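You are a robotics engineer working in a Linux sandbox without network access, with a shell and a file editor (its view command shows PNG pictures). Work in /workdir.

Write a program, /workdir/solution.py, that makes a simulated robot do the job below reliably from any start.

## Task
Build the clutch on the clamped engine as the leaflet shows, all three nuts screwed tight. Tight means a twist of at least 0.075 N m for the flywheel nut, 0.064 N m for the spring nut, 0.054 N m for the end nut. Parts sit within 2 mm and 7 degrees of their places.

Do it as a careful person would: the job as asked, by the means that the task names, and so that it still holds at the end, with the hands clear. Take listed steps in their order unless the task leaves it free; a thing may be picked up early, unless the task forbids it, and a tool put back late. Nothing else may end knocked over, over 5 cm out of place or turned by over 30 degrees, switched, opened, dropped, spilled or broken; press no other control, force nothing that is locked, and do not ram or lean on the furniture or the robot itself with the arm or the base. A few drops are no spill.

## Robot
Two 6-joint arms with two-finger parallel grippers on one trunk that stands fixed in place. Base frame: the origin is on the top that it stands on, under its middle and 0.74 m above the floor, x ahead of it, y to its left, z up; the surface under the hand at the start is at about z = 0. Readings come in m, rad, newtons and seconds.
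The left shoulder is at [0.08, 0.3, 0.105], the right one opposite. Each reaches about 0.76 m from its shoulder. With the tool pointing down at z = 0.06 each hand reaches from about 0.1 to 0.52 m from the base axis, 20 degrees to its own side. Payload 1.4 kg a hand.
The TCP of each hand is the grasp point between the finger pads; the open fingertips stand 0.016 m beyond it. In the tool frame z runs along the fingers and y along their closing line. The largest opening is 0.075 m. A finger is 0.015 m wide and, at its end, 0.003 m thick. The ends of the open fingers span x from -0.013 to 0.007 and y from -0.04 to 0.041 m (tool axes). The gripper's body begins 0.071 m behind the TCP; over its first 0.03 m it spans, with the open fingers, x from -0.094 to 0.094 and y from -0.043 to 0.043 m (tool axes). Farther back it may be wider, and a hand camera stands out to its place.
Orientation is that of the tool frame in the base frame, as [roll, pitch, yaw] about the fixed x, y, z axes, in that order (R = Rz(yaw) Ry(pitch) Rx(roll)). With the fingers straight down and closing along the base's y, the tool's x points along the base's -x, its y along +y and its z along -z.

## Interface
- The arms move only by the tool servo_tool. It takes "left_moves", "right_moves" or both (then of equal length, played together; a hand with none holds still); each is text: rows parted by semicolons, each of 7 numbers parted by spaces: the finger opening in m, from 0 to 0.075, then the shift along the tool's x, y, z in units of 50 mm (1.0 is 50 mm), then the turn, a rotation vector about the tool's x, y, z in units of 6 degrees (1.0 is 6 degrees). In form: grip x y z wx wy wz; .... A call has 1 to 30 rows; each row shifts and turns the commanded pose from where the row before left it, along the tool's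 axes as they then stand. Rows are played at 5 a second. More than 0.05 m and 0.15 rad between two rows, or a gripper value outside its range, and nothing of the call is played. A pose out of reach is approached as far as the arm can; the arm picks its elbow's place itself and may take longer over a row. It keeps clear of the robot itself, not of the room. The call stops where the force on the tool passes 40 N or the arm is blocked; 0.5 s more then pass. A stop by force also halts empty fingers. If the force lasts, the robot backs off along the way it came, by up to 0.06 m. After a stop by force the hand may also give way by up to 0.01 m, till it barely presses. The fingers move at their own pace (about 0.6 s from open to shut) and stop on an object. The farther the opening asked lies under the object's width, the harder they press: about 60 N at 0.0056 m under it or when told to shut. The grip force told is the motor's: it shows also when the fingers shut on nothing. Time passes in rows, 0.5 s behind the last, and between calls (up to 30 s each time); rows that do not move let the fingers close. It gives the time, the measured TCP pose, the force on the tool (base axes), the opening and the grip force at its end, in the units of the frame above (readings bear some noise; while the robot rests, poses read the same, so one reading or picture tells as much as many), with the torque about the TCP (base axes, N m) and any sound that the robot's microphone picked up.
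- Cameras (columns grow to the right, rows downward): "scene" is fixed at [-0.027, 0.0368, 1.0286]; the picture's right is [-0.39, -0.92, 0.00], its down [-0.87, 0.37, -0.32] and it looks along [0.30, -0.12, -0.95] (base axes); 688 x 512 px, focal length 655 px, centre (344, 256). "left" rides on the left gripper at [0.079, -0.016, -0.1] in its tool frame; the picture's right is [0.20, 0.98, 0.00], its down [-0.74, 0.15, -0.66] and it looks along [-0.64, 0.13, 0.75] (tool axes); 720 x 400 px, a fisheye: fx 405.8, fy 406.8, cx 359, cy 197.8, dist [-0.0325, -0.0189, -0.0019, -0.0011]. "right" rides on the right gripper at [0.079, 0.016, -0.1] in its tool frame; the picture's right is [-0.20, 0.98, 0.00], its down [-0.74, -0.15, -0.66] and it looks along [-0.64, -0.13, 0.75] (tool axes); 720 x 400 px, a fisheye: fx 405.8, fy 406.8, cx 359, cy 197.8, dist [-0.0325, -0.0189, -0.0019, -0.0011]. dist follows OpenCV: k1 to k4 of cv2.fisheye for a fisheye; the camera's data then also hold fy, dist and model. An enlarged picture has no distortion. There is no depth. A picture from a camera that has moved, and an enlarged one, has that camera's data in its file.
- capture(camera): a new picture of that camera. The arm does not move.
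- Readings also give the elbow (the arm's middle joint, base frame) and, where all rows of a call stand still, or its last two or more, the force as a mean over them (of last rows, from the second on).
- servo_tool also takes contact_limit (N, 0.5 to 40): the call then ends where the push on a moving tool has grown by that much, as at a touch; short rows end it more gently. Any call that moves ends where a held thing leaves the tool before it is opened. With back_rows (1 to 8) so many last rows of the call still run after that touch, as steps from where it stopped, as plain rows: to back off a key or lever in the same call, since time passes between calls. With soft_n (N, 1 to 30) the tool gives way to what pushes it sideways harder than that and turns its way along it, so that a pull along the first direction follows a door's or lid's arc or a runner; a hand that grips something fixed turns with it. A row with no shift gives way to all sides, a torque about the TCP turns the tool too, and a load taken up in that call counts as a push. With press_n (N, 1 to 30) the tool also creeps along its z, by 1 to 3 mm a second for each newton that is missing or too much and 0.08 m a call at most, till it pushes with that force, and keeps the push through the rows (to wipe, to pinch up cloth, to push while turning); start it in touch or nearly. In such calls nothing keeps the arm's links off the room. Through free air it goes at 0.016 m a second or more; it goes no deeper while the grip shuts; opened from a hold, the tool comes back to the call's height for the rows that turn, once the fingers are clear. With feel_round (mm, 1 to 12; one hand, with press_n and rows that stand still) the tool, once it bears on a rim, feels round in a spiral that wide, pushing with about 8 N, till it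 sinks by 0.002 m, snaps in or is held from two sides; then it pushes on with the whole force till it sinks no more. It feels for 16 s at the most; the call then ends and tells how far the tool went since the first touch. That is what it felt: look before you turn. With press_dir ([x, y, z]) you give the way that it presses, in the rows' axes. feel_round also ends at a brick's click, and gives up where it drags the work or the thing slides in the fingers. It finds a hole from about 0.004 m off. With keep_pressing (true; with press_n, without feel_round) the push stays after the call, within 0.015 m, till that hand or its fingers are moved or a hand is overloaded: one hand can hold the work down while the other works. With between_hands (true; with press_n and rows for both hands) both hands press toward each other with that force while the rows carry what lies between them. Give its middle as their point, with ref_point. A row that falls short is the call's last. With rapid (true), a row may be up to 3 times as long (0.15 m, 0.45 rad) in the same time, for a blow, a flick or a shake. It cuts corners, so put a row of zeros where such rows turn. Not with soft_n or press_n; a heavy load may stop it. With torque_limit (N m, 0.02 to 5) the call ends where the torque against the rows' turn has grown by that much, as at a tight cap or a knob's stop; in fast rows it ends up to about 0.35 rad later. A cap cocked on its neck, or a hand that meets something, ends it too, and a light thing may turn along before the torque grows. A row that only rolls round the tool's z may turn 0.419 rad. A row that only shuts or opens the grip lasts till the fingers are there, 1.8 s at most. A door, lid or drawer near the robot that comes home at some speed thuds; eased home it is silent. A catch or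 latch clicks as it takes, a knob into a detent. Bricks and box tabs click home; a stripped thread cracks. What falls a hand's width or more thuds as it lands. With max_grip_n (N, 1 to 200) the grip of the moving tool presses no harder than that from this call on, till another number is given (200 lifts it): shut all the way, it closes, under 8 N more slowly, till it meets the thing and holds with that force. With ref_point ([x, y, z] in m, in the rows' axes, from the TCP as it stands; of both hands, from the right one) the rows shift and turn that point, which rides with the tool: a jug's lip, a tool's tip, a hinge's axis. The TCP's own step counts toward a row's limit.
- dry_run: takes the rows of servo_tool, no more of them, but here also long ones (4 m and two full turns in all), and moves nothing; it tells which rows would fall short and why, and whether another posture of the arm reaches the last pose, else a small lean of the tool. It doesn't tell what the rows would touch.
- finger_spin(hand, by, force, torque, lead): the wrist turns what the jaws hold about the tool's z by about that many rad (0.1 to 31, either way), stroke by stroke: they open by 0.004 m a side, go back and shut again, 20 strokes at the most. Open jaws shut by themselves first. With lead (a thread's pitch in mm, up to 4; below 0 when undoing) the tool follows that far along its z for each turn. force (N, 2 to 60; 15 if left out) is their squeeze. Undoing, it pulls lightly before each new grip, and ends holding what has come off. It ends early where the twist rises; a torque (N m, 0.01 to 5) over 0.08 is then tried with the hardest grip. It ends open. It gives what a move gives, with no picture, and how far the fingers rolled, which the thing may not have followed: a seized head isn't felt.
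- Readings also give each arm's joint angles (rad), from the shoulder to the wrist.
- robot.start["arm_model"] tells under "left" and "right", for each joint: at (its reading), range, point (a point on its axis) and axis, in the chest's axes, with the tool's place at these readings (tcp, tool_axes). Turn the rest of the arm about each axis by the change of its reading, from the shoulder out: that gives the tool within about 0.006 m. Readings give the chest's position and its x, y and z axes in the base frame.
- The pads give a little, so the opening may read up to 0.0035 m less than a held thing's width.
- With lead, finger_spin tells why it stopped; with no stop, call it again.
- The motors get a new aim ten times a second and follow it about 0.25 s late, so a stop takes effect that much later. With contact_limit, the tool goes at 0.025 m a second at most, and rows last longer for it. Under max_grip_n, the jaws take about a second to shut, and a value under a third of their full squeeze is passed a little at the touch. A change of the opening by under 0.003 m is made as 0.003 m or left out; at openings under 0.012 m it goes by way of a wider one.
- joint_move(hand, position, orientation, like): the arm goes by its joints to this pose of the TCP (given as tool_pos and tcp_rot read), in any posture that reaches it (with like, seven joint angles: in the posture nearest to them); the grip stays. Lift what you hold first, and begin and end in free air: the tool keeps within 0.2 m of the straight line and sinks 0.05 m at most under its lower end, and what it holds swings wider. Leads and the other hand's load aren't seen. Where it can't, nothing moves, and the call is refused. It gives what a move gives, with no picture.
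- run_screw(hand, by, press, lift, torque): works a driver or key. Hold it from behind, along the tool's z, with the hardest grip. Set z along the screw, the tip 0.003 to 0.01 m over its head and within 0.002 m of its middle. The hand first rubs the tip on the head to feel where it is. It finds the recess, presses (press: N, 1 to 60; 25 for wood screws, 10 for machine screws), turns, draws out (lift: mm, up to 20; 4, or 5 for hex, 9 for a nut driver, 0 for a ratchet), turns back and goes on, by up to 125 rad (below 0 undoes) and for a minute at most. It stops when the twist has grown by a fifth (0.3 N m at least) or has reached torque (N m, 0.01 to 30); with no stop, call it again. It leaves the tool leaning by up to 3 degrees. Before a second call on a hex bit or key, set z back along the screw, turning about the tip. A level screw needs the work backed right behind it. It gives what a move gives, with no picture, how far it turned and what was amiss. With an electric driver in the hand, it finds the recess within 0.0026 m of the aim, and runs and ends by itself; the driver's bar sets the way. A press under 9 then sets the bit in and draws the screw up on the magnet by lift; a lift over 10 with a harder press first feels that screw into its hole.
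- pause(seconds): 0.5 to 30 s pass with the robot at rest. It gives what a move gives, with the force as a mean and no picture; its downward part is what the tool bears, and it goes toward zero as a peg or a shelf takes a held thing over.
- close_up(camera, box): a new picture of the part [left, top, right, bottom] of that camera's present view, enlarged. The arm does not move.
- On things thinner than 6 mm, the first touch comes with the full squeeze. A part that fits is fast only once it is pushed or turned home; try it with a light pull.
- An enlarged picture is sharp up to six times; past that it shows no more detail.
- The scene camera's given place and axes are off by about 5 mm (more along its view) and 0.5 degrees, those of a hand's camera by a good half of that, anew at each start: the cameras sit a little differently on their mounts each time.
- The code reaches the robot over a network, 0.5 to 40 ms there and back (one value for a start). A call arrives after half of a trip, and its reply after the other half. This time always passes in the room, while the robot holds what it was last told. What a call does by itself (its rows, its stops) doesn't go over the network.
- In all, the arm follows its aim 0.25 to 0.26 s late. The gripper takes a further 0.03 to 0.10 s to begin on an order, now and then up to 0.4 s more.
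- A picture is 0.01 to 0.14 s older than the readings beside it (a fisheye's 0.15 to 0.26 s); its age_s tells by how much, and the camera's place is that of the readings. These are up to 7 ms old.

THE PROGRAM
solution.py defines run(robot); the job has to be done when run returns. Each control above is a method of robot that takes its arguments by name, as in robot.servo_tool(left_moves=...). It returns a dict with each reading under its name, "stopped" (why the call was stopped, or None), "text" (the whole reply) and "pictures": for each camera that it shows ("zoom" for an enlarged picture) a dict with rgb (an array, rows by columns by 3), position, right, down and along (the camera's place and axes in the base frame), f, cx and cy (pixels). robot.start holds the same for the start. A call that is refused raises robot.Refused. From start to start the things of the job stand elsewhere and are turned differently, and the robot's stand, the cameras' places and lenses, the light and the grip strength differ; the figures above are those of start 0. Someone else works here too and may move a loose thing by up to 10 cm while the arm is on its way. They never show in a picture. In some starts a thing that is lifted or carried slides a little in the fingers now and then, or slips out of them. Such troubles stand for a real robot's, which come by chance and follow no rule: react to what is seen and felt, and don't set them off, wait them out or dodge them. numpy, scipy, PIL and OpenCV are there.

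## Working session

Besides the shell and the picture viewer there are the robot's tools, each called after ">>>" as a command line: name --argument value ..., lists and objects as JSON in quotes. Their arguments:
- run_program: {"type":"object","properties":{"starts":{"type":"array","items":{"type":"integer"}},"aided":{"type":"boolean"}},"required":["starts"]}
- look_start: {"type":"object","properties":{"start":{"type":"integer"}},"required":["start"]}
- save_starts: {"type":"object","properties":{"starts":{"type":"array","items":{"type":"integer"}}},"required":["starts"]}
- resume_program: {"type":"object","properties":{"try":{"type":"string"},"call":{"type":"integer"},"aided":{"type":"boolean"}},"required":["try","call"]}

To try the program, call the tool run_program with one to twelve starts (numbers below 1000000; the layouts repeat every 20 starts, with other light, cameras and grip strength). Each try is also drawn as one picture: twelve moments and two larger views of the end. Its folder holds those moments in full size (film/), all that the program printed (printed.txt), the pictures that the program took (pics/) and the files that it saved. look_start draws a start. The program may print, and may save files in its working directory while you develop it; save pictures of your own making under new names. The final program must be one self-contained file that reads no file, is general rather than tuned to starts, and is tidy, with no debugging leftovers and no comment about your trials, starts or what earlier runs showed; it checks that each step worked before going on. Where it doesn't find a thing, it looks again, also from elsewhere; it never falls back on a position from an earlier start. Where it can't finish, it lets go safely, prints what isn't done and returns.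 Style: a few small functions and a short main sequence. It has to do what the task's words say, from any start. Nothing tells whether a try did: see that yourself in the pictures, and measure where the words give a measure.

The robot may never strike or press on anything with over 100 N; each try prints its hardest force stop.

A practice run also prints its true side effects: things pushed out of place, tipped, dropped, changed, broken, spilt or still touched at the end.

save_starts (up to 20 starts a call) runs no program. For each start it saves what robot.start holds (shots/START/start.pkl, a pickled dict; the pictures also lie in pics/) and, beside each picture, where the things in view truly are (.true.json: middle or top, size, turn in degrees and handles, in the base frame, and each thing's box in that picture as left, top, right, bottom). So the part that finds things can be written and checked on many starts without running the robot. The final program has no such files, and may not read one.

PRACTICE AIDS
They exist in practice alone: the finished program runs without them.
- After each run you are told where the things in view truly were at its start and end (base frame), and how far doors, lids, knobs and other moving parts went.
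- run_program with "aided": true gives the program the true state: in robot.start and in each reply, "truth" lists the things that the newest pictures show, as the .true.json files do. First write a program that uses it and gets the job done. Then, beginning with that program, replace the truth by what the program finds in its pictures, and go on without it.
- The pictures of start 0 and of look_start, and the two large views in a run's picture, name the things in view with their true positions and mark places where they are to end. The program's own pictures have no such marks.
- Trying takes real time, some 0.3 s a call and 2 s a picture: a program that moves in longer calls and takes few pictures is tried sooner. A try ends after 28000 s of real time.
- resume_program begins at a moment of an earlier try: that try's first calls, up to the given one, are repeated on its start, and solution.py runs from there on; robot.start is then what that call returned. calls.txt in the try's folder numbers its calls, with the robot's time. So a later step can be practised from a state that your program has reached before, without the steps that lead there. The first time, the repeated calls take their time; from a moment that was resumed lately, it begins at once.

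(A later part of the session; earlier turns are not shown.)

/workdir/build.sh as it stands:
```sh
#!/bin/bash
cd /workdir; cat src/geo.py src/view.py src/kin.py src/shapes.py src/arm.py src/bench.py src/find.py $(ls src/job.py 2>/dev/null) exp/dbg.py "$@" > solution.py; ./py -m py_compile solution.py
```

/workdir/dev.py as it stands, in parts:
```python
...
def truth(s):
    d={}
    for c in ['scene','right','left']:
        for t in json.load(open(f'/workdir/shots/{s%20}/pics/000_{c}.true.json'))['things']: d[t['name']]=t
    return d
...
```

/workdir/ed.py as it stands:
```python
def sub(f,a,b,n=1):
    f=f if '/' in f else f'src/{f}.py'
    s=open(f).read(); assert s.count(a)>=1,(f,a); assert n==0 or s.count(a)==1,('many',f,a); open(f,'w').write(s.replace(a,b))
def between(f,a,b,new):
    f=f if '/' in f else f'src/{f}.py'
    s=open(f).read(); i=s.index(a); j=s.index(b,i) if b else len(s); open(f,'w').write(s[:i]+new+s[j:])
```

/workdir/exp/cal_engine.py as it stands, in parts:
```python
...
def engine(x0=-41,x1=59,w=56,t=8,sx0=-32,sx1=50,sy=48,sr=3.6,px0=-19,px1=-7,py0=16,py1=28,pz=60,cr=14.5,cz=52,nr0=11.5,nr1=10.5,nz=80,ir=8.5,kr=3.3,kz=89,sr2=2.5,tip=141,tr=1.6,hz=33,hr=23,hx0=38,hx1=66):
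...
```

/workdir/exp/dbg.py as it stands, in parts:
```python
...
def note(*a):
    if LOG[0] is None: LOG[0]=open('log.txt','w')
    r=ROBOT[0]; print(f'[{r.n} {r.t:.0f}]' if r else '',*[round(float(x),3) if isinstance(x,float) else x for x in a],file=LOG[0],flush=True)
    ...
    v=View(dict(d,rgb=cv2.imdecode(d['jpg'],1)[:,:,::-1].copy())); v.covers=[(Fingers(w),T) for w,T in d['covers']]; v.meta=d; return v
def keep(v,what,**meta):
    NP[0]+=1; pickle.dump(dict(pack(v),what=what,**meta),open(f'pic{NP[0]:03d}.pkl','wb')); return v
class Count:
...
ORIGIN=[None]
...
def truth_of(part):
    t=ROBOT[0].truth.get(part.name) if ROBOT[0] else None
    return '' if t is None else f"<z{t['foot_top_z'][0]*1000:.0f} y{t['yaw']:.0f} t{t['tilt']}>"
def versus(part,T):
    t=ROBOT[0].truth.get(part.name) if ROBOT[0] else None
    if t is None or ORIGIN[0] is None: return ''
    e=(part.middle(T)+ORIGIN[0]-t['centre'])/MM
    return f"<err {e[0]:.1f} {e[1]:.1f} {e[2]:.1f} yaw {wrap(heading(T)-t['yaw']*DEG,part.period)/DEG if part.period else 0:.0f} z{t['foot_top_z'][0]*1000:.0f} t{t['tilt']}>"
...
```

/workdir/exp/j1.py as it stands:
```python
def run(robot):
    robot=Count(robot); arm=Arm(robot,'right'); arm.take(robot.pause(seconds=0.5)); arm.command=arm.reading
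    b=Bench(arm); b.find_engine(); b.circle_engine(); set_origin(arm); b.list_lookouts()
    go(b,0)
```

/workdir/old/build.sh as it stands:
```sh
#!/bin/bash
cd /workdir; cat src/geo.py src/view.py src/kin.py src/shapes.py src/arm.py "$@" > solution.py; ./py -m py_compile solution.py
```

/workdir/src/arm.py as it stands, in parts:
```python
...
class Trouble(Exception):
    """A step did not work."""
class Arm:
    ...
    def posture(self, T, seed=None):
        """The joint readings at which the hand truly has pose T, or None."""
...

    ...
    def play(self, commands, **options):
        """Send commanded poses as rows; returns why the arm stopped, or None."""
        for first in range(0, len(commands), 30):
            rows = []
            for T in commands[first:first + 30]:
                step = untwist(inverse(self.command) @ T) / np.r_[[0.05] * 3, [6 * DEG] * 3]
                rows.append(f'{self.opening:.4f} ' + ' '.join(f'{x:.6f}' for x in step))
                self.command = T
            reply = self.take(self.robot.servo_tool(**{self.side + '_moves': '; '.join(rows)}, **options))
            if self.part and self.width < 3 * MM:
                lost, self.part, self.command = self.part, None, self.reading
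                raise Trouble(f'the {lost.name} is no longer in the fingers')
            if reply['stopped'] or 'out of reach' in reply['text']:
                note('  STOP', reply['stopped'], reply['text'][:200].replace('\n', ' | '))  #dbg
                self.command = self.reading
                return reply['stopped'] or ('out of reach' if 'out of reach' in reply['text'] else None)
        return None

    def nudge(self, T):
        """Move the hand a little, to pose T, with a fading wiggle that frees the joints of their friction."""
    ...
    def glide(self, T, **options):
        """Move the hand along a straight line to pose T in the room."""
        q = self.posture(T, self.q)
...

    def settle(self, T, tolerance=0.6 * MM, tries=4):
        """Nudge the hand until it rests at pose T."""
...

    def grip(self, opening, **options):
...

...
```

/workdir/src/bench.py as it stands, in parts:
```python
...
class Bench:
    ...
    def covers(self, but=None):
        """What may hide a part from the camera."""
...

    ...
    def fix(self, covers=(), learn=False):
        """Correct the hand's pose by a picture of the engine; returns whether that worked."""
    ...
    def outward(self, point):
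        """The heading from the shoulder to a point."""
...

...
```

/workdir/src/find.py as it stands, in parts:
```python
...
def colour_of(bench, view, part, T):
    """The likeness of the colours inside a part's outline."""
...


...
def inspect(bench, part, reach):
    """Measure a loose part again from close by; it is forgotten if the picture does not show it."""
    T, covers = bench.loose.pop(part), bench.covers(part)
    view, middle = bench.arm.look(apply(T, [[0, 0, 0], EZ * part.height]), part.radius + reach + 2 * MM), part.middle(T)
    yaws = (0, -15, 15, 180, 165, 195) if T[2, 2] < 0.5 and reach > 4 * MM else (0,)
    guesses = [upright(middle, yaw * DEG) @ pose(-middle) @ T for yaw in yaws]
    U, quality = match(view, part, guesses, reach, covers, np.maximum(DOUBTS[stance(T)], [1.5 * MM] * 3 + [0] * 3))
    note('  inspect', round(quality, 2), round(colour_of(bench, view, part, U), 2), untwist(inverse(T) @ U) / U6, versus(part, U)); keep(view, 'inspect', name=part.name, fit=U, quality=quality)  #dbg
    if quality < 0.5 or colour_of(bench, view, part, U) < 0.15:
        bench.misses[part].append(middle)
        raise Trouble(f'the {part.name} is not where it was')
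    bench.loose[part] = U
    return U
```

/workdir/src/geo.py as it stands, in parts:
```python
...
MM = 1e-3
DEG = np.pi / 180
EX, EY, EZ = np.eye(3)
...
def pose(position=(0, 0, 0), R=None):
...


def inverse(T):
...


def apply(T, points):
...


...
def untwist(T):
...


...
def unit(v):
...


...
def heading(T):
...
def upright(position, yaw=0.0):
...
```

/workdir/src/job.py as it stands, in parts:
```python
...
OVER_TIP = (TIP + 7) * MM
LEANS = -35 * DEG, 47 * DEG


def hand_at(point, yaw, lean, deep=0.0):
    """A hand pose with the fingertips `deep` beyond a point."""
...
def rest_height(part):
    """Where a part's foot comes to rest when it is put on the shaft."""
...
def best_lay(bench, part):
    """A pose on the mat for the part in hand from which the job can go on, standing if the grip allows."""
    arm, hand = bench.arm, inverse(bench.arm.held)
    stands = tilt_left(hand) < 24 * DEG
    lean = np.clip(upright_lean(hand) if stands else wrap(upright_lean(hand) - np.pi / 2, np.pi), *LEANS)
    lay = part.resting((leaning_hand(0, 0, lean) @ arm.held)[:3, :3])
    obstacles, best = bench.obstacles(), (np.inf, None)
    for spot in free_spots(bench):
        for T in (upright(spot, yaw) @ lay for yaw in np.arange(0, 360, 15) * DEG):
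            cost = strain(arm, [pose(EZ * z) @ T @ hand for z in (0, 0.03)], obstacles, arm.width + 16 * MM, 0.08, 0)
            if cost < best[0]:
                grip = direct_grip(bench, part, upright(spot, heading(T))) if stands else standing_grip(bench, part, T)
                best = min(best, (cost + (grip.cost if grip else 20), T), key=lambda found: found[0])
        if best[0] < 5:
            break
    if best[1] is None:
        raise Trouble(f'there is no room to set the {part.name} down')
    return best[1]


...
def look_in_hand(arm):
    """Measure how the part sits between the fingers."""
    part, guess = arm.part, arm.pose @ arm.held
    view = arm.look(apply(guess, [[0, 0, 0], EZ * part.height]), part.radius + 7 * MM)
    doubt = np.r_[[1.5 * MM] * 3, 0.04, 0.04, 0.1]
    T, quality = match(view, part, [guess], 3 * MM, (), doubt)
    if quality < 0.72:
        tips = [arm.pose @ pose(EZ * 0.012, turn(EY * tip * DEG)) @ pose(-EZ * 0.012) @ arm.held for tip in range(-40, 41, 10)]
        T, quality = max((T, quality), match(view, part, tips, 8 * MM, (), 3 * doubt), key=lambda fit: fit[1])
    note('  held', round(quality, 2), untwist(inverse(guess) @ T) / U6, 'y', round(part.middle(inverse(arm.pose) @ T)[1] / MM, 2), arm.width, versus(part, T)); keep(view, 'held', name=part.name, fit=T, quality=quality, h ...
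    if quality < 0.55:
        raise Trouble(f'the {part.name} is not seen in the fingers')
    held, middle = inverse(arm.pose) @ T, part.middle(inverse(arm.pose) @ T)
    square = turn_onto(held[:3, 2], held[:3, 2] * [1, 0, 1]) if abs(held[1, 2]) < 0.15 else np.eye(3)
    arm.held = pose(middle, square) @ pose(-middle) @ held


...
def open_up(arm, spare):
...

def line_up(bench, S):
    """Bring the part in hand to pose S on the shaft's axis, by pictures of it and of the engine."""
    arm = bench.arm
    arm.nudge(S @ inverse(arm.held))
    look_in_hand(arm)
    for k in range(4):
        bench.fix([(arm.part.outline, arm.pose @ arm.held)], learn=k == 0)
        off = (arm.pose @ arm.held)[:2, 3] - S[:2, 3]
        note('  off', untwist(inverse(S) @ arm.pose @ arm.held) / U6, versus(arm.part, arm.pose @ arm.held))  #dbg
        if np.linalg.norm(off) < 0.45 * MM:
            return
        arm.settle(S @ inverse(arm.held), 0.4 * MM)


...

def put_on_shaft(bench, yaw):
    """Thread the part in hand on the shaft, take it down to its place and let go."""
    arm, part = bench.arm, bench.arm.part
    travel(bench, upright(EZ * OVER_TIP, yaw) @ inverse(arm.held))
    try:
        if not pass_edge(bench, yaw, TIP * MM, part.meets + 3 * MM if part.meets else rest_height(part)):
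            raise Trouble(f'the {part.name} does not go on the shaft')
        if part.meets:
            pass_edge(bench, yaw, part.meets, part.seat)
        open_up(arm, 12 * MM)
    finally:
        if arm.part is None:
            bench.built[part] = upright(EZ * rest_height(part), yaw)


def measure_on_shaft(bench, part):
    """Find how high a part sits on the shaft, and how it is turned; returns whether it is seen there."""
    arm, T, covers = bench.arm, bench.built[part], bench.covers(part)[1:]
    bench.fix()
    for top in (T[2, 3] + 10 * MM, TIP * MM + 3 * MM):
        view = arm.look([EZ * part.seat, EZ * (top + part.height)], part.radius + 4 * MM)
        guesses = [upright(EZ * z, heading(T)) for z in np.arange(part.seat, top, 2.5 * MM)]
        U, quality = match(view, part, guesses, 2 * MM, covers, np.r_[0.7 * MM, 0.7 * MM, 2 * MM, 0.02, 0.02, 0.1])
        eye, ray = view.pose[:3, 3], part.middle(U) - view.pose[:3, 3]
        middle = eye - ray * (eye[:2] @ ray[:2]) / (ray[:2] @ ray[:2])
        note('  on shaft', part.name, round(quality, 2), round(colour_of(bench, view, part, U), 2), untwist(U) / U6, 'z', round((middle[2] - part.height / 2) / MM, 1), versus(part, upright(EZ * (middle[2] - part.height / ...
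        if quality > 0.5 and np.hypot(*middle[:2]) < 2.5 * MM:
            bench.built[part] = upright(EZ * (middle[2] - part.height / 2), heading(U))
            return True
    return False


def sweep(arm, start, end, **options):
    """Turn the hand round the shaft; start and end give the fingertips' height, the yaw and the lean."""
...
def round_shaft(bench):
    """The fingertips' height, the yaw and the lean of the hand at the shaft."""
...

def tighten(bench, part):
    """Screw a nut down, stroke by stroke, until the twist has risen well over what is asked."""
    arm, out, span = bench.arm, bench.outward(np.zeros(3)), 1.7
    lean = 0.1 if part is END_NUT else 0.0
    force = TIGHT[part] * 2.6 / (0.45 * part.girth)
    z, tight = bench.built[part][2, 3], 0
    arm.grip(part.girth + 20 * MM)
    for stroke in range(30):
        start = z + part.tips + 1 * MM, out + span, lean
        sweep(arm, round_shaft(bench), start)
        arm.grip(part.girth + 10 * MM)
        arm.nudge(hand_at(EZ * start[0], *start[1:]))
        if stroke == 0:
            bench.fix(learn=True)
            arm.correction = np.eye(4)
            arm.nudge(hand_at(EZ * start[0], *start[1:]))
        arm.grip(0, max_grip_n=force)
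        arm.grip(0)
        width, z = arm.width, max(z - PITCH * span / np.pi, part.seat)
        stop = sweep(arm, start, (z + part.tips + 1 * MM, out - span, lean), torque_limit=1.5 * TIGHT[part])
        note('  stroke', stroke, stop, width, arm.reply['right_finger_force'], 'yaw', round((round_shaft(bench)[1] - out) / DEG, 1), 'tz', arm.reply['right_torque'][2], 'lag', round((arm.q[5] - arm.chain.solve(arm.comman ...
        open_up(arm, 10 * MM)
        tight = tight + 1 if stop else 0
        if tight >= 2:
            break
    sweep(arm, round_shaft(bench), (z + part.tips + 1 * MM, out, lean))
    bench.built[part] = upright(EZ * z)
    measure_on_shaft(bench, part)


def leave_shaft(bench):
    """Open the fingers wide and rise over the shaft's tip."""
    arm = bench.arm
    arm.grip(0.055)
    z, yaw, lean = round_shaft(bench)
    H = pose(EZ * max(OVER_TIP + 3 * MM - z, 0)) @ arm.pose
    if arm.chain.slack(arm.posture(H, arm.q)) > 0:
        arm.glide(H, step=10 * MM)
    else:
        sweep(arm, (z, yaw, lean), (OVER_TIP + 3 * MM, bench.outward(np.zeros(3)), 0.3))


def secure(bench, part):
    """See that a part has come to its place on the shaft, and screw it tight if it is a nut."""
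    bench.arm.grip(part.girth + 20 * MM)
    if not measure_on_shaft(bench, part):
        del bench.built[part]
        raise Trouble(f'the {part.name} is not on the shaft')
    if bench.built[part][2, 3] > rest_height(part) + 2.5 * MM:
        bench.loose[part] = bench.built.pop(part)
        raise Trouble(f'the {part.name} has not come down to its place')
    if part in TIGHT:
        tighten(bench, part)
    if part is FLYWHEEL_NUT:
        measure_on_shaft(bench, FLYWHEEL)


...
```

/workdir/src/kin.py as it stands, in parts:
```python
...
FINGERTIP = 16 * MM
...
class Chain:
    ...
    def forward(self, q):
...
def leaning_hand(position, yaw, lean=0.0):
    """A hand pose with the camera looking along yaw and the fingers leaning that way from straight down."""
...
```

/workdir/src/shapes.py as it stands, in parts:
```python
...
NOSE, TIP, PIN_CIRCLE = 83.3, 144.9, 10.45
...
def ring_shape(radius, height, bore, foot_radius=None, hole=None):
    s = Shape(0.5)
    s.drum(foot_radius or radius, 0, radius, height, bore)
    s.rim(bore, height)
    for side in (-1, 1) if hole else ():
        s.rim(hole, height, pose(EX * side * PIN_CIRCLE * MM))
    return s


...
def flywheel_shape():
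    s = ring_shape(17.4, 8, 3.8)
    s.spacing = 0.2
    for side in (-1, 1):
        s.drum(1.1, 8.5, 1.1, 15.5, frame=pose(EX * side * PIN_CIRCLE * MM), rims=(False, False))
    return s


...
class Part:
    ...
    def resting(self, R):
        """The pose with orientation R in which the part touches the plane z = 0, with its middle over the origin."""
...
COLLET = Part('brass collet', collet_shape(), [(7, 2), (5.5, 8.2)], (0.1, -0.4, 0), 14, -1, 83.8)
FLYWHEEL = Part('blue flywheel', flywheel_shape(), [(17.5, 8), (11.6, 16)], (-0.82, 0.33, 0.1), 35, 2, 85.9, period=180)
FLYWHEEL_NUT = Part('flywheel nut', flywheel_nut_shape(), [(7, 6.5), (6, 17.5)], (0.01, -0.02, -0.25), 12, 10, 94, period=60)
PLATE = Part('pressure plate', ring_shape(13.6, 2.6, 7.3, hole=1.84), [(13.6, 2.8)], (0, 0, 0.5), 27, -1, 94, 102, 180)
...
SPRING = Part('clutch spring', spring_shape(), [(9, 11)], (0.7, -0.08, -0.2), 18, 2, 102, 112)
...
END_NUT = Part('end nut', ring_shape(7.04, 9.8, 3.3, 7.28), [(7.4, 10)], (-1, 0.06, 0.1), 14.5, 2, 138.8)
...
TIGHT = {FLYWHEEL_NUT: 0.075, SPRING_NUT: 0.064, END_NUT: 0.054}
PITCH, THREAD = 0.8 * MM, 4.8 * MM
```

View /workdir/v/a.png

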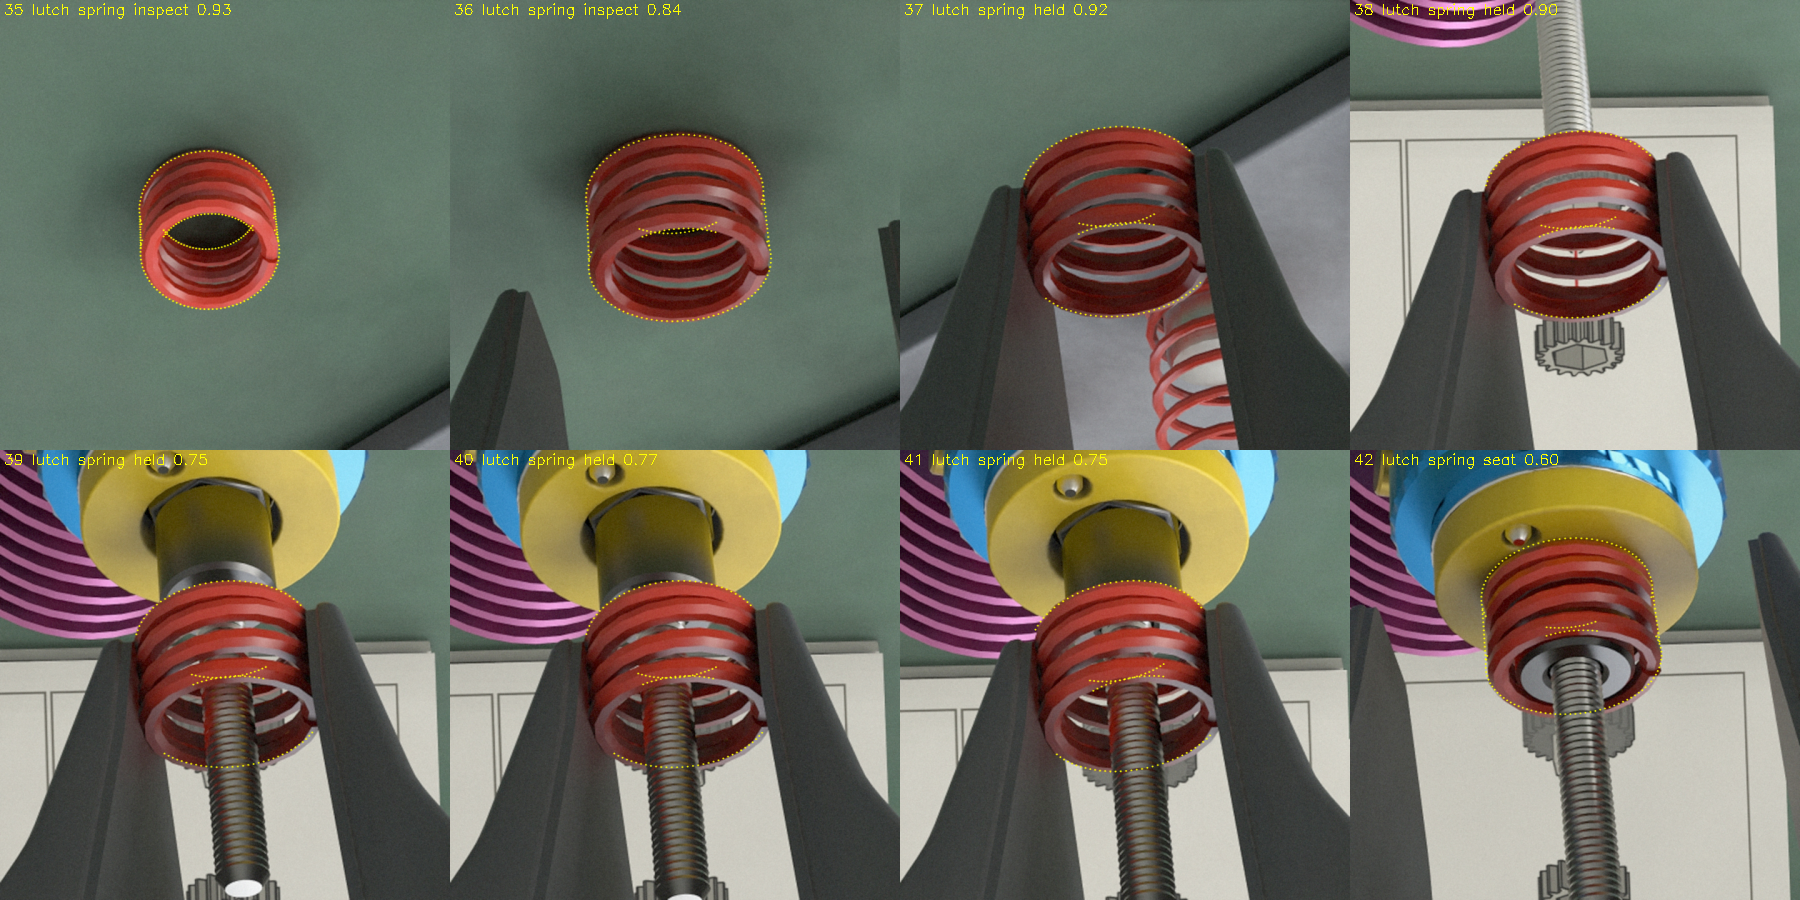

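```bash
cd /workdir; ./py - <<'E'
from ed import *
sub('job',"""    held, middle = inverse(arm.pose) @ T, part.middle""","""    if part is SPRING:  # the fingers hide its sides, so the picture does not tell its distance
        ray = unit(part.middle(T) - view.pose[:3, 3])
        T = pose(ray * (ray @ (part.middle(guess) - part.middle(T)))) @ T
    held, middle = inverse(arm.pose) @ T, part.middle""")
sub('shapes',"""    for side in (-1, 1) if hole else ():""","""    s.spacing = 0.2
    for side in (-1, 1) if hole else ():""")
sub('find',"if quality < 0.5 or colour_of(bench, view, part, U) < 0.15:","if quality < (0.5 if colour_of(bench, view, part, U) > 0.15 else 0.72):")
sub('arm',"reply['text'][:200].replace('\\n', ' | '))","said(reply))")
sub('job',"""    lay = part.resting((leaning_hand(0, 0, lean) @ arm.held)[:3, :3])
""","""    lay = part.resting((leaning_hand(0, 0, lean) @ arm.held)[:3, :3])
    lay[2, 3] += max(0, -apply(lay @ hand, [[7 * MM, 0, FINGERTIP], [-6 * MM, 0, FINGERTIP]])[:, 2].min())
""")
between('job',"def line_up(","def put_on_shaft(",'''def line_up(bench, S, tolerance):
    """Bring the part in hand to pose S on the shaft's axis, by pictures of it and of the engine."""
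    arm = bench.arm
    arm.glide(S @ inverse(arm.held), step=4 * MM)
    arm.nudge(S @ inverse(arm.held))
    look_in_hand(arm)
    for k in range(4):
        bench.fix([(arm.part.outline, arm.pose @ arm.held)], learn=k == 0)
        off = untwist(inverse(S) @ arm.pose @ arm.held)
        note('  off', off / U6, versus(arm.part, arm.pose @ arm.held))  #dbg
        if np.hypot(*off[:2]) < tolerance and np.abs(off[3:]).max() < 1.5 * DEG:
            return
        arm.settle(S @ inverse(arm.held), 0.5 * MM, 2)


def press_down(arm, S, z):
    """Lower the part in hand along the axis of S to the height z, wiggling it if it catches; returns whether it got there."""
    def aim(height, side=(0, 0), yaw=0.0):
        return upright([*S[:2, 3] + side, height], heading(S) + yaw) @ inverse(arm.held)

    def height():
        return (arm.pose @ arm.held)[2, 3]

    for size in (0, 0.5, 1.0):
        if size:
            poses = [aim(height() - 5 * MM, 3.5 * MM * size * np.sin(a / 6) * np.array([np.cos(a), np.sin(a)]), 0.16 * size * np.sin(0.67 * a))
                     for a in np.arange(24) * np.pi / 4]
            arm.play([arm.chain.forward(arm.posture(T, arm.q)) for T in poses])
        arm.glide(aim(z - 2 * MM), step=3 * MM, contact_limit=10)
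        note('  pressed', size, round(z / MM, 1), round(height() / MM, 1), arm.force, versus(arm.part, arm.pose @ arm.held))  #dbg
        if height() < z + 2.5 * MM:
            return True
    return False


def pass_edge(bench, yaw, edge, end, tolerance):
    """Take the part in hand past an edge on the shaft and on to the height `end`; returns whether it passed."""
    arm = bench.arm
    fingertips = apply(inverse(arm.held), [[7 * MM, 0, FINGERTIP], [-6 * MM, 0, FINGERTIP]])[:, 2].min()
    end = max(end, arm.part.floor - fingertips)
    for side in np.array([0, 1, -1, 2, -2]) * MM:
        S = upright(side * unit(arm.pose[:3, 0] * [1, 1, 0]) + EZ * (edge + 3.5 * MM), yaw)
        line_up(bench, S, tolerance)
        if press_down(arm, S, max(edge - 6 * MM, end)):
            if end < edge - 6 * MM:
                press_down(arm, upright(0, yaw), end)
            return True
    return False


''')
sub('job',"""        if not pass_edge(bench, yaw, TIP * MM, part.meets + 3 * MM if part.meets else rest_height(part)):
            raise Trouble(f'the {part.name} does not go on the shaft')
        if part.meets:
            pass_edge(bench, yaw, part.meets, part.seat)
""","""        if part.meets:
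            pass_edge(bench, yaw, TIP * MM, part.meets + 3.5 * MM, 1.5 * MM)
            pass_edge(bench, yaw, part.meets, part.seat, 0.5 * MM)
        elif not pass_edge(bench, yaw, TIP * MM, rest_height(part), 0.6 * MM):
            raise Trouble(f'the {part.name} does not go on the shaft')
""")
sub('job',"end = max(end, arm.part.floor - fingertips)","end = max(end, (NOSE * MM if arm.part is COLLET else PLATE.seat * (arm.part is not FLYWHEEL)) - fingertips)")
between('job',"def tighten(","def leave_shaft(",'''def stroke(bench, part, z, force, limit):
    """Grip a nut at the height z and turn it clockwise; returns whether the twist grew to the limit."""
    arm, out, lean = bench.arm, bench.outward(np.zeros(3)), 0.1 * (part is END_NUT)
    start = z + part.tips + 1 * MM, out + SPAN, lean
    sweep(arm, round_shaft(bench), start)
    arm.nudge(hand_at(EZ * start[0], *start[1:]))
    arm.grip(0, max_grip_n=force)
    arm.grip(0)
    width, squeeze = arm.width, arm.reply['right_finger_force']  #dbg
    stop = sweep(arm, start, (start[0] - PITCH * SPAN / np.pi, out - SPAN, lean), torque_limit=limit)
    note('  stroke', round(force), round(limit, 3), stop and stop[11:17], width, squeeze, 'yaw', round((round_shaft(bench)[1] - out) / DEG), 'tz', arm.reply['right_torque'][2], truth_of(part), said(arm.reply)[:80] if not stop else '')  #dbg
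    open_up(arm, 14 * MM)
    return 'torque' in (stop or '')


def tighten(bench, part):
    """Screw a nut down, stroke by stroke, until the twist has twice grown well over what is asked."""
    arm, z, limit = bench.arm, bench.built[part][2, 3], 1.5 * TIGHT[part]
    stops, idle = 0, 0
    for _ in range(22):
        force = 1.5 * limit / (FRICTION * part.girth) * min(1.15 ** idle, 1.6)
        stops = stops + 1 if stroke(bench, part, z, force, limit) else 0
        z = max(z - PITCH * SPAN / np.pi, part.seat)
        idle += z == part.seat and not stops
        if stops == 2:
            break
    if TEST: TEST(bench, part, z, force, limit)  #dbg
    sweep(arm, round_shaft(bench), (z + part.tips + 1 * MM, bench.outward(np.zeros(3)), 0.1))
    if not measure_on_shaft(bench, part) or bench.built[part][2, 3] > part.seat + 1.8 * MM or stops < 2:
        raise Trouble(f'the {part.name} is not tight yet')


''')
sub('job',"LEANS = -35 * DEG, 47 * DEG\n","LEANS = -35 * DEG, 47 * DEG\nSPAN, FRICTION = 1.7, 0.29\n")
sub('job',"""    if part in TIGHT:
        tighten(bench, part)
""","""    if part in TIGHT:
        bench.arm.correction = np.eye(4)
        tighten(bench, part)
""")
sub('job',"""    arm, T, covers = bench.arm, bench.built[part], bench.covers(part)[1:]
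    bench.fix()""","""    arm, T, covers = bench.arm, bench.built[part], bench.covers(part)[1:]
    bench.fix(learn=True)""")
sub('exp/dbg.py',"""def keep(v,what,**meta):
    NP[0]+=1;""","""TEST=None
def said(reply): return ' | '.join(l for l in reply['text'].split('\\n') if not l.startswith(('left_','right_','t:','chest','truth')))[:400]
def keep(v,what,**meta):
    meta.update(truth=ROBOT[0].truth.get(meta.get('name')),origin=ORIGIN[0],call=ROBOT[0].n)
    NP[0]+=1;""")
E
cat > exp/j2.py <<'E'
def TEST(b,part,z,force,limit):
    note('TEST')
    for f,l in ((1,1.3),(1,1.6),(1,2.0),(1.3,1.6),(1.3,2.0)): stroke(b,part,z,force*f,limit*l)
    if part is FLYWHEEL_NUT:
        A=b.arm; out=b.outward(np.zeros(3))
        for l in (0.02,0.04,0.06):
            s=z+0.011,out+SPAN,0; sweep(A,round_shaft(b),s); A.nudge(hand_at(EZ*s[0],*s[1:])); st=sweep(A,s,(s[0],out-SPAN,0),torque_limit=l); note('  empty',l,st and st[:20])
E
cat exp/j1.py >> exp/j2.py; ./build.sh exp/j2.py
```

```text
(no output)
```

>>> run_program --starts '[0,9,12,15]' --aided true

```text
start 0: the program ran to its end; ended at 1822 s after 824 calls; force stops 0; side effects: none; picture: runs/029_start0/film.png
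truly, at the start (base frame, m): brass collet middle [0.295, 0.071, 0.021], turned -65.0 degrees; blue flywheel middle [0.413, -0.06, 0.008], turned -106.0 degrees; pressure plate middle [0.295, 0.019, 0.019], turned 10.0 degrees; yellow clutch shoe middle [0.186, -0.234, 0.02], turned 26.0 degrees; clutch spring middle [0.256, 0.089, 0.005], turned -136.0 degrees; two-speed clutch bell middle [0.191, 0.039, 0.021], turned 110.0 degrees; large pinion middle [0.285, -0.249, 0.021], turned 126.0 degrees; small pinion middle [0.395, 0.019, 0.021], turned 160.0 degrees; flywheel nut middle [0.349, -0.423, 0.007], turned 171.0 degrees; spring nut middle [0.235, -0.241, 0.021], turned -99.0 degrees; end nut middle [0.345, 0.071, 0.022], turned -90.0 degrees; short coil spring middle [0.379, 0.238, 0.032], turned 120.0 degrees; thin spring collar middle [0.379, 0.288, 0.013], turned -90.0 degrees; thick spring collar middle [0.427, 0.288, 0.016], turned -90.0 degrees; long coil spring middle [0.427, 0.238, 0.034], turned -20.0 degrees; spring cup middle [0.379, 0.338, 0.015], turned -90.0 degrees
truly, at the end (base frame, m): brass collet middle [0.335, -0.13, 0.088], turned -93.0 degrees; blue flywheel middle [0.335, -0.13, 0.094], turned -102.0 degrees; clutch spring middle [0.336, -0.13, 0.107], turned -102.0 degrees; two-speed clutch bell middle [0.335, -0.13, 0.117], turned 77.0 degrees; large pinion middle [0.335, -0.13, 0.127], turned 137.0 degrees; small pinion middle [0.336, -0.13, 0.134], turned 137.0 degrees; end nut middle [0.335, -0.13, 0.144], turned -117.0 degrees; short coil spring middle [0.379, 0.238, 0.032], turned 120.0 degrees; thin spring collar middle [0.379, 0.288, 0.013], turned -90.0 degrees; thick spring collar middle [0.427, 0.288, 0.016], turned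 -90.0 degrees; long coil spring middle [0.427, 0.238, 0.034], turned -20.0 degrees; spring cup middle [0.379, 0.338, 0.015], turned -90.0 degrees; spring cup middle [0.427, 0.338, 0.015], turned -90.0 degrees; spring board middle [0.355, 0.288, 0.011], turned -90.0 degrees; short coil spring middle [0.331, 0.238, 0.032], turned 50.0 degrees; thin spring collar middle [0.331, 0.288, 0.013], turned -90.0 degrees
Trying again: something is in the way to the small pinion.

start 9: the program ran to its end; ended at 1922 s after 898 calls; force stops 0; side effects: none; picture: runs/029_start9/film.png
truly, at the start (base frame, m): brass collet middle [0.355, -0.058, 0.021], turned -80.0 degrees; blue flywheel middle [0.249, -0.248, 0.008], turned 54.0 degrees; pressure plate middle [0.341, -0.108, 0.019], turned -5.0 degrees; yellow clutch shoe middle [0.281, -0.384, 0.02], turned 33.0 degrees; clutch spring middle [0.438, -0.312, 0.005], turned -148.0 degrees; two-speed clutch bell middle [0.259, -0.135, 0.021], turned -118.0 degrees; large pinion middle [0.381, -0.388, 0.021], turned 133.0 degrees; small pinion middle [0.438, -0.134, 0.021], turned 145.0 degrees; flywheel nut middle [0.363, -0.204, 0.015], turned -152.0 degrees; spring nut middle [0.331, -0.386, 0.021], turned -92.0 degrees; end nut middle [0.403, -0.071, 0.022], turned -105.0 degrees; spring cup middle [0.379, 0.238, 0.015], turned -90.0 degrees; spring cup middle [0.427, 0.238, 0.015], turned -90.0 degrees; spring cup middle [0.331, 0.238, 0.015], turned -90.0 degrees; thick spring collar middle [0.427, 0.188, 0.016], turned -90.0 degrees; thin spring collar middle [0.379, 0.188, 0.013], turned -90.0 degrees
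truly, at the end (base frame, m): blue flywheel middle [0.335, -0.23, 0.094], turned 58.0 degrees; two-speed clutch bell middle [0.335, -0.23, 0.117], turned -152.0 degrees; large pinion middle [0.335, -0.23, 0.127], turned 149.0 degrees; small pinion middle [0.335, -0.23, 0.134], turned 149.0 degrees; end nut middle [0.335, -0.23, 0.144], turned -120.0 degrees; spring cup middle [0.379, 0.238, 0.015], turned -90.0 degrees; spring cup middle [0.427, 0.238, 0.015], turned -90.0 degrees; spring cup middle [0.331, 0.238, 0.015], turned -90.0 degrees; thick spring collar middle [0.427, 0.188, 0.016], turned -90.0 degrees; thin spring collar middle [0.379, 0.188, 0.013], turned -90.0 degrees; spring board middle [0.355, 0.188, 0.011], turned -90.0 degrees; spring cup middle [0.283, 0.238, 0.015], turned -90.0 degrees; thin spring collar middle [0.331, 0.188, 0.013], turned -90.0 degrees; long coil spring middle [0.427, 0.138, 0.034], turned -20.0 degrees; short coil spring middle [0.379, 0.138, 0.032], turned 120.0 degrees; thick spring collar middle [0.283, 0.188, 0.016], turned -90.0 degrees
Trying again: the flywheel nut is not where it was.

start 12: the program ran to its end; ended at 1878 s after 904 calls; force stops 0; side effects: none; picture: runs/029_start12/film.png
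truly, at the start (base frame, m): brass collet middle [0.24, -0.019, 0.021], turned -65.0 degrees; blue flywheel middle [0.188, -0.299, 0.008], turned -20.0 degrees; pressure plate middle [0.24, -0.071, 0.019], turned 10.0 degrees; yellow clutch shoe middle [0.271, -0.333, 0.02], turned 62.0 degrees; clutch spring middle [0.258, 0.042, 0.005], turned -159.0 degrees; two-speed clutch bell middle [0.304, 0.078, 0.021], turned -85.0 degrees; large pinion middle [0.361, -0.288, 0.021], turned 162.0 degrees; small pinion middle [0.34, -0.07, 0.021], turned 160.0 degrees; flywheel nut middle [0.255, -0.174, 0.015], turned -165.0 degrees; spring nut middle [0.316, -0.31, 0.021], turned -63.0 degrees; end nut middle [0.29, -0.018, 0.022], turned -90.0 degrees; spring cup middle [0.377, 0.288, 0.015], turned -90.0 degrees; thick spring collar middle [0.377, 0.238, 0.016], turned -90.0 degrees; spring cup middle [0.329, 0.288, 0.015], turned -90.0 degrees; thin spring collar middle [0.329, 0.238, 0.013], turned -90.0 degrees; long coil spring middle [0.377, 0.188, 0.034], turned -20.0 degrees
truly, at the end (base frame, m): blue flywheel middle [0.286, -0.18, 0.094], turned 43.0 degrees; clutch spring middle [0.285, -0.18, 0.107], turned 168.0 degrees; two-speed clutch bell middle [0.285, -0.18, 0.117], turned -106.0 degrees; large pinion middle [0.285, -0.18, 0.127], turned -166.0 degrees; small pinion middle [0.285, -0.179, 0.134], turned 134.0 degrees; end nut middle [0.285, -0.18, 0.144], turned -103.0 degrees; spring cup middle [0.377, 0.288, 0.015], turned -90.0 degrees; thick spring collar middle [0.377, 0.238, 0.016], turned -90.0 degrees; spring cup middle [0.329, 0.288, 0.015], turned -90.0 degrees; thin spring collar middle [0.329, 0.238, 0.013], turned -90.0 degrees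; long coil spring middle [0.377, 0.188, 0.034], turned -20.0 degrees; spring cup middle [0.281, 0.288, 0.015], turned -90.0 degrees; short coil spring middle [0.329, 0.188, 0.032], turned 120.0 degrees; spring board middle [0.305, 0.238, 0.011], turned -90.0 degrees; thin spring collar middle [0.281, 0.238, 0.013], turned -90.0 degrees; short coil spring middle [0.281, 0.188, 0.032], turned 50.0 degrees
Trying again: the two-speed clutch bell is not where it was.
Trying again: the small pinion is not where it was.

start 15: the program ran to its end; ended at 1584 s after 828 calls; force stops 0; side effects: none; picture: runs/029_start15/film.png
truly, at the start (base frame, m): brass collet middle [0.251, 0.048, 0.021], turned -56.0 degrees; blue flywheel middle [0.229, -0.279, 0.008], turned -142.0 degrees; pressure plate middle [0.259, -0.003, 0.019], turned 19.0 degrees; yellow clutch shoe middle [0.323, -0.238, 0.02], turned 41.0 degrees; clutch spring middle [0.434, 0.056, 0.005], turned 147.0 degrees; two-speed clutch bell middle [0.373, 0.16, 0.021], turned -103.0 degrees; large pinion middle [0.422, -0.227, 0.021], turned 141.0 degrees; small pinion middle [0.357, 0.012, 0.021], turned 169.0 degrees; flywheel nut middle [0.342, -0.094, 0.015], turned -157.0 degrees; spring nut middle [0.373, -0.233, 0.021], turned -84.0 degrees; end nut middle [0.3, 0.056, 0.022], turned -81.0 degrees; thick spring collar middle [0.427, 0.288, 0.016], turned -90.0 degrees; short coil spring middle [0.379, 0.238, 0.032], turned 120.0 degrees; thin spring collar middle [0.379, 0.288, 0.013], turned -90.0 degrees; long coil spring middle [0.427, 0.238, 0.034], turned -20.0 degrees; spring cup middle [0.379, 0.338, 0.015], turned -90.0 degrees
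truly, at the end (base frame, m): brass collet middle [0.335, -0.13, 0.088], turned -85.0 degrees; blue flywheel middle [0.335, -0.13, 0.094], turned -151.0 degrees; clutch spring middle [0.335, -0.13, 0.107], turned 134.0 degrees; two-speed clutch bell middle [0.335, -0.13, 0.117], turned -134.0 degrees; large pinion middle [0.336, -0.13, 0.127], turned 166.0 degrees; small pinion middle [0.336, -0.13, 0.134], turned 167.0 degrees; end nut middle [0.335, -0.13, 0.149], turned -110.0 degrees; thick spring collar middle [0.427, 0.288, 0.016], turned -90.0 degrees; thin spring collar middle [0.379, 0.288, 0.013], turned -90.0 degrees; short coil spring middle [0.379, 0.238, 0.032], turned 120.0 degrees; long coil spring middle [0.427, 0.238, 0.034], turned -20.0 degrees; spring cup middle [0.379, 0.338, 0.015], turned -90.0 degrees; spring cup middle [0.427, 0.338, 0.015], turned -90.0 degrees; spring board middle [0.355, 0.288, 0.011], turned -90.0 degrees; thin spring collar middle [0.331, 0.288, 0.013], turned -90.0 degrees; short coil spring middle [0.331, 0.238, 0.032], turned 50.0 degrees
Trying again: a pose is out of reach.
Trying again: a pose is out of reach.
Trying again: a pose is out of reach.
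Trying again: a pose is out of reach.
Trying again: a pose is out of reach.
Trying again: a pose is out of reach.
Trying again: a pose is out of reach.
Trying again: a pose is out of reach.
Trying again: a pose is out of reach.
Trying again: a pose is out of reach.
Trying again: a pose is out of reach.
Trying again: a pose is out of reach.
Traceback (most recent call last):
  File "solution.py", line 1795, in go
    install(b,part); save_state(b,f'{i+1:02d}')
    ~~~~~~~^^^^^^^^
  File "solution.py", line 1743, in install
    raise Trouble(f'the {part.name} could not be fitted')
<run_path>.Trouble: the end nut could not be fitted
```

```bash
cd /workdir; ls; wc -l src/*.py exp/dbg.py exp/j1.py exp/j2.py; cat lg; cat build.sh
```

```text
__pycache__
arm0.py
build.sh
cam.py
dev.py
ed.py
exp
kin.py
lg
mont.py
old
pics
py
runs
shots
solution.py
src
start0
v
  235 src/arm.py
  235 src/bench.py
  148 src/find.py
   90 src/geo.py
  439 src/job.py
  124 src/kin.py
  206 src/shapes.py
  266 src/view.py
   54 exp/dbg.py
    4 exp/j1.py
   11 exp/j2.py
 1812 total
#!/bin/bash
# lg RUN FROM_PATTERN [exclude]
cd /workdir; sed -n "/${2:-.}/,\$p" runs/$1/log.txt | grep -v "   search\|lookout\|${3:-zzzz}" | cut -c1-${W:-170}
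#!/bin/bash
cd /workdir; cat src/geo.py src/view.py src/kin.py src/shapes.py src/arm.py src/bench.py src/find.py $(ls src/job.py 2>/dev/null) exp/dbg.py "$@" > solution.py; ./py -m py_compile solution.py
```

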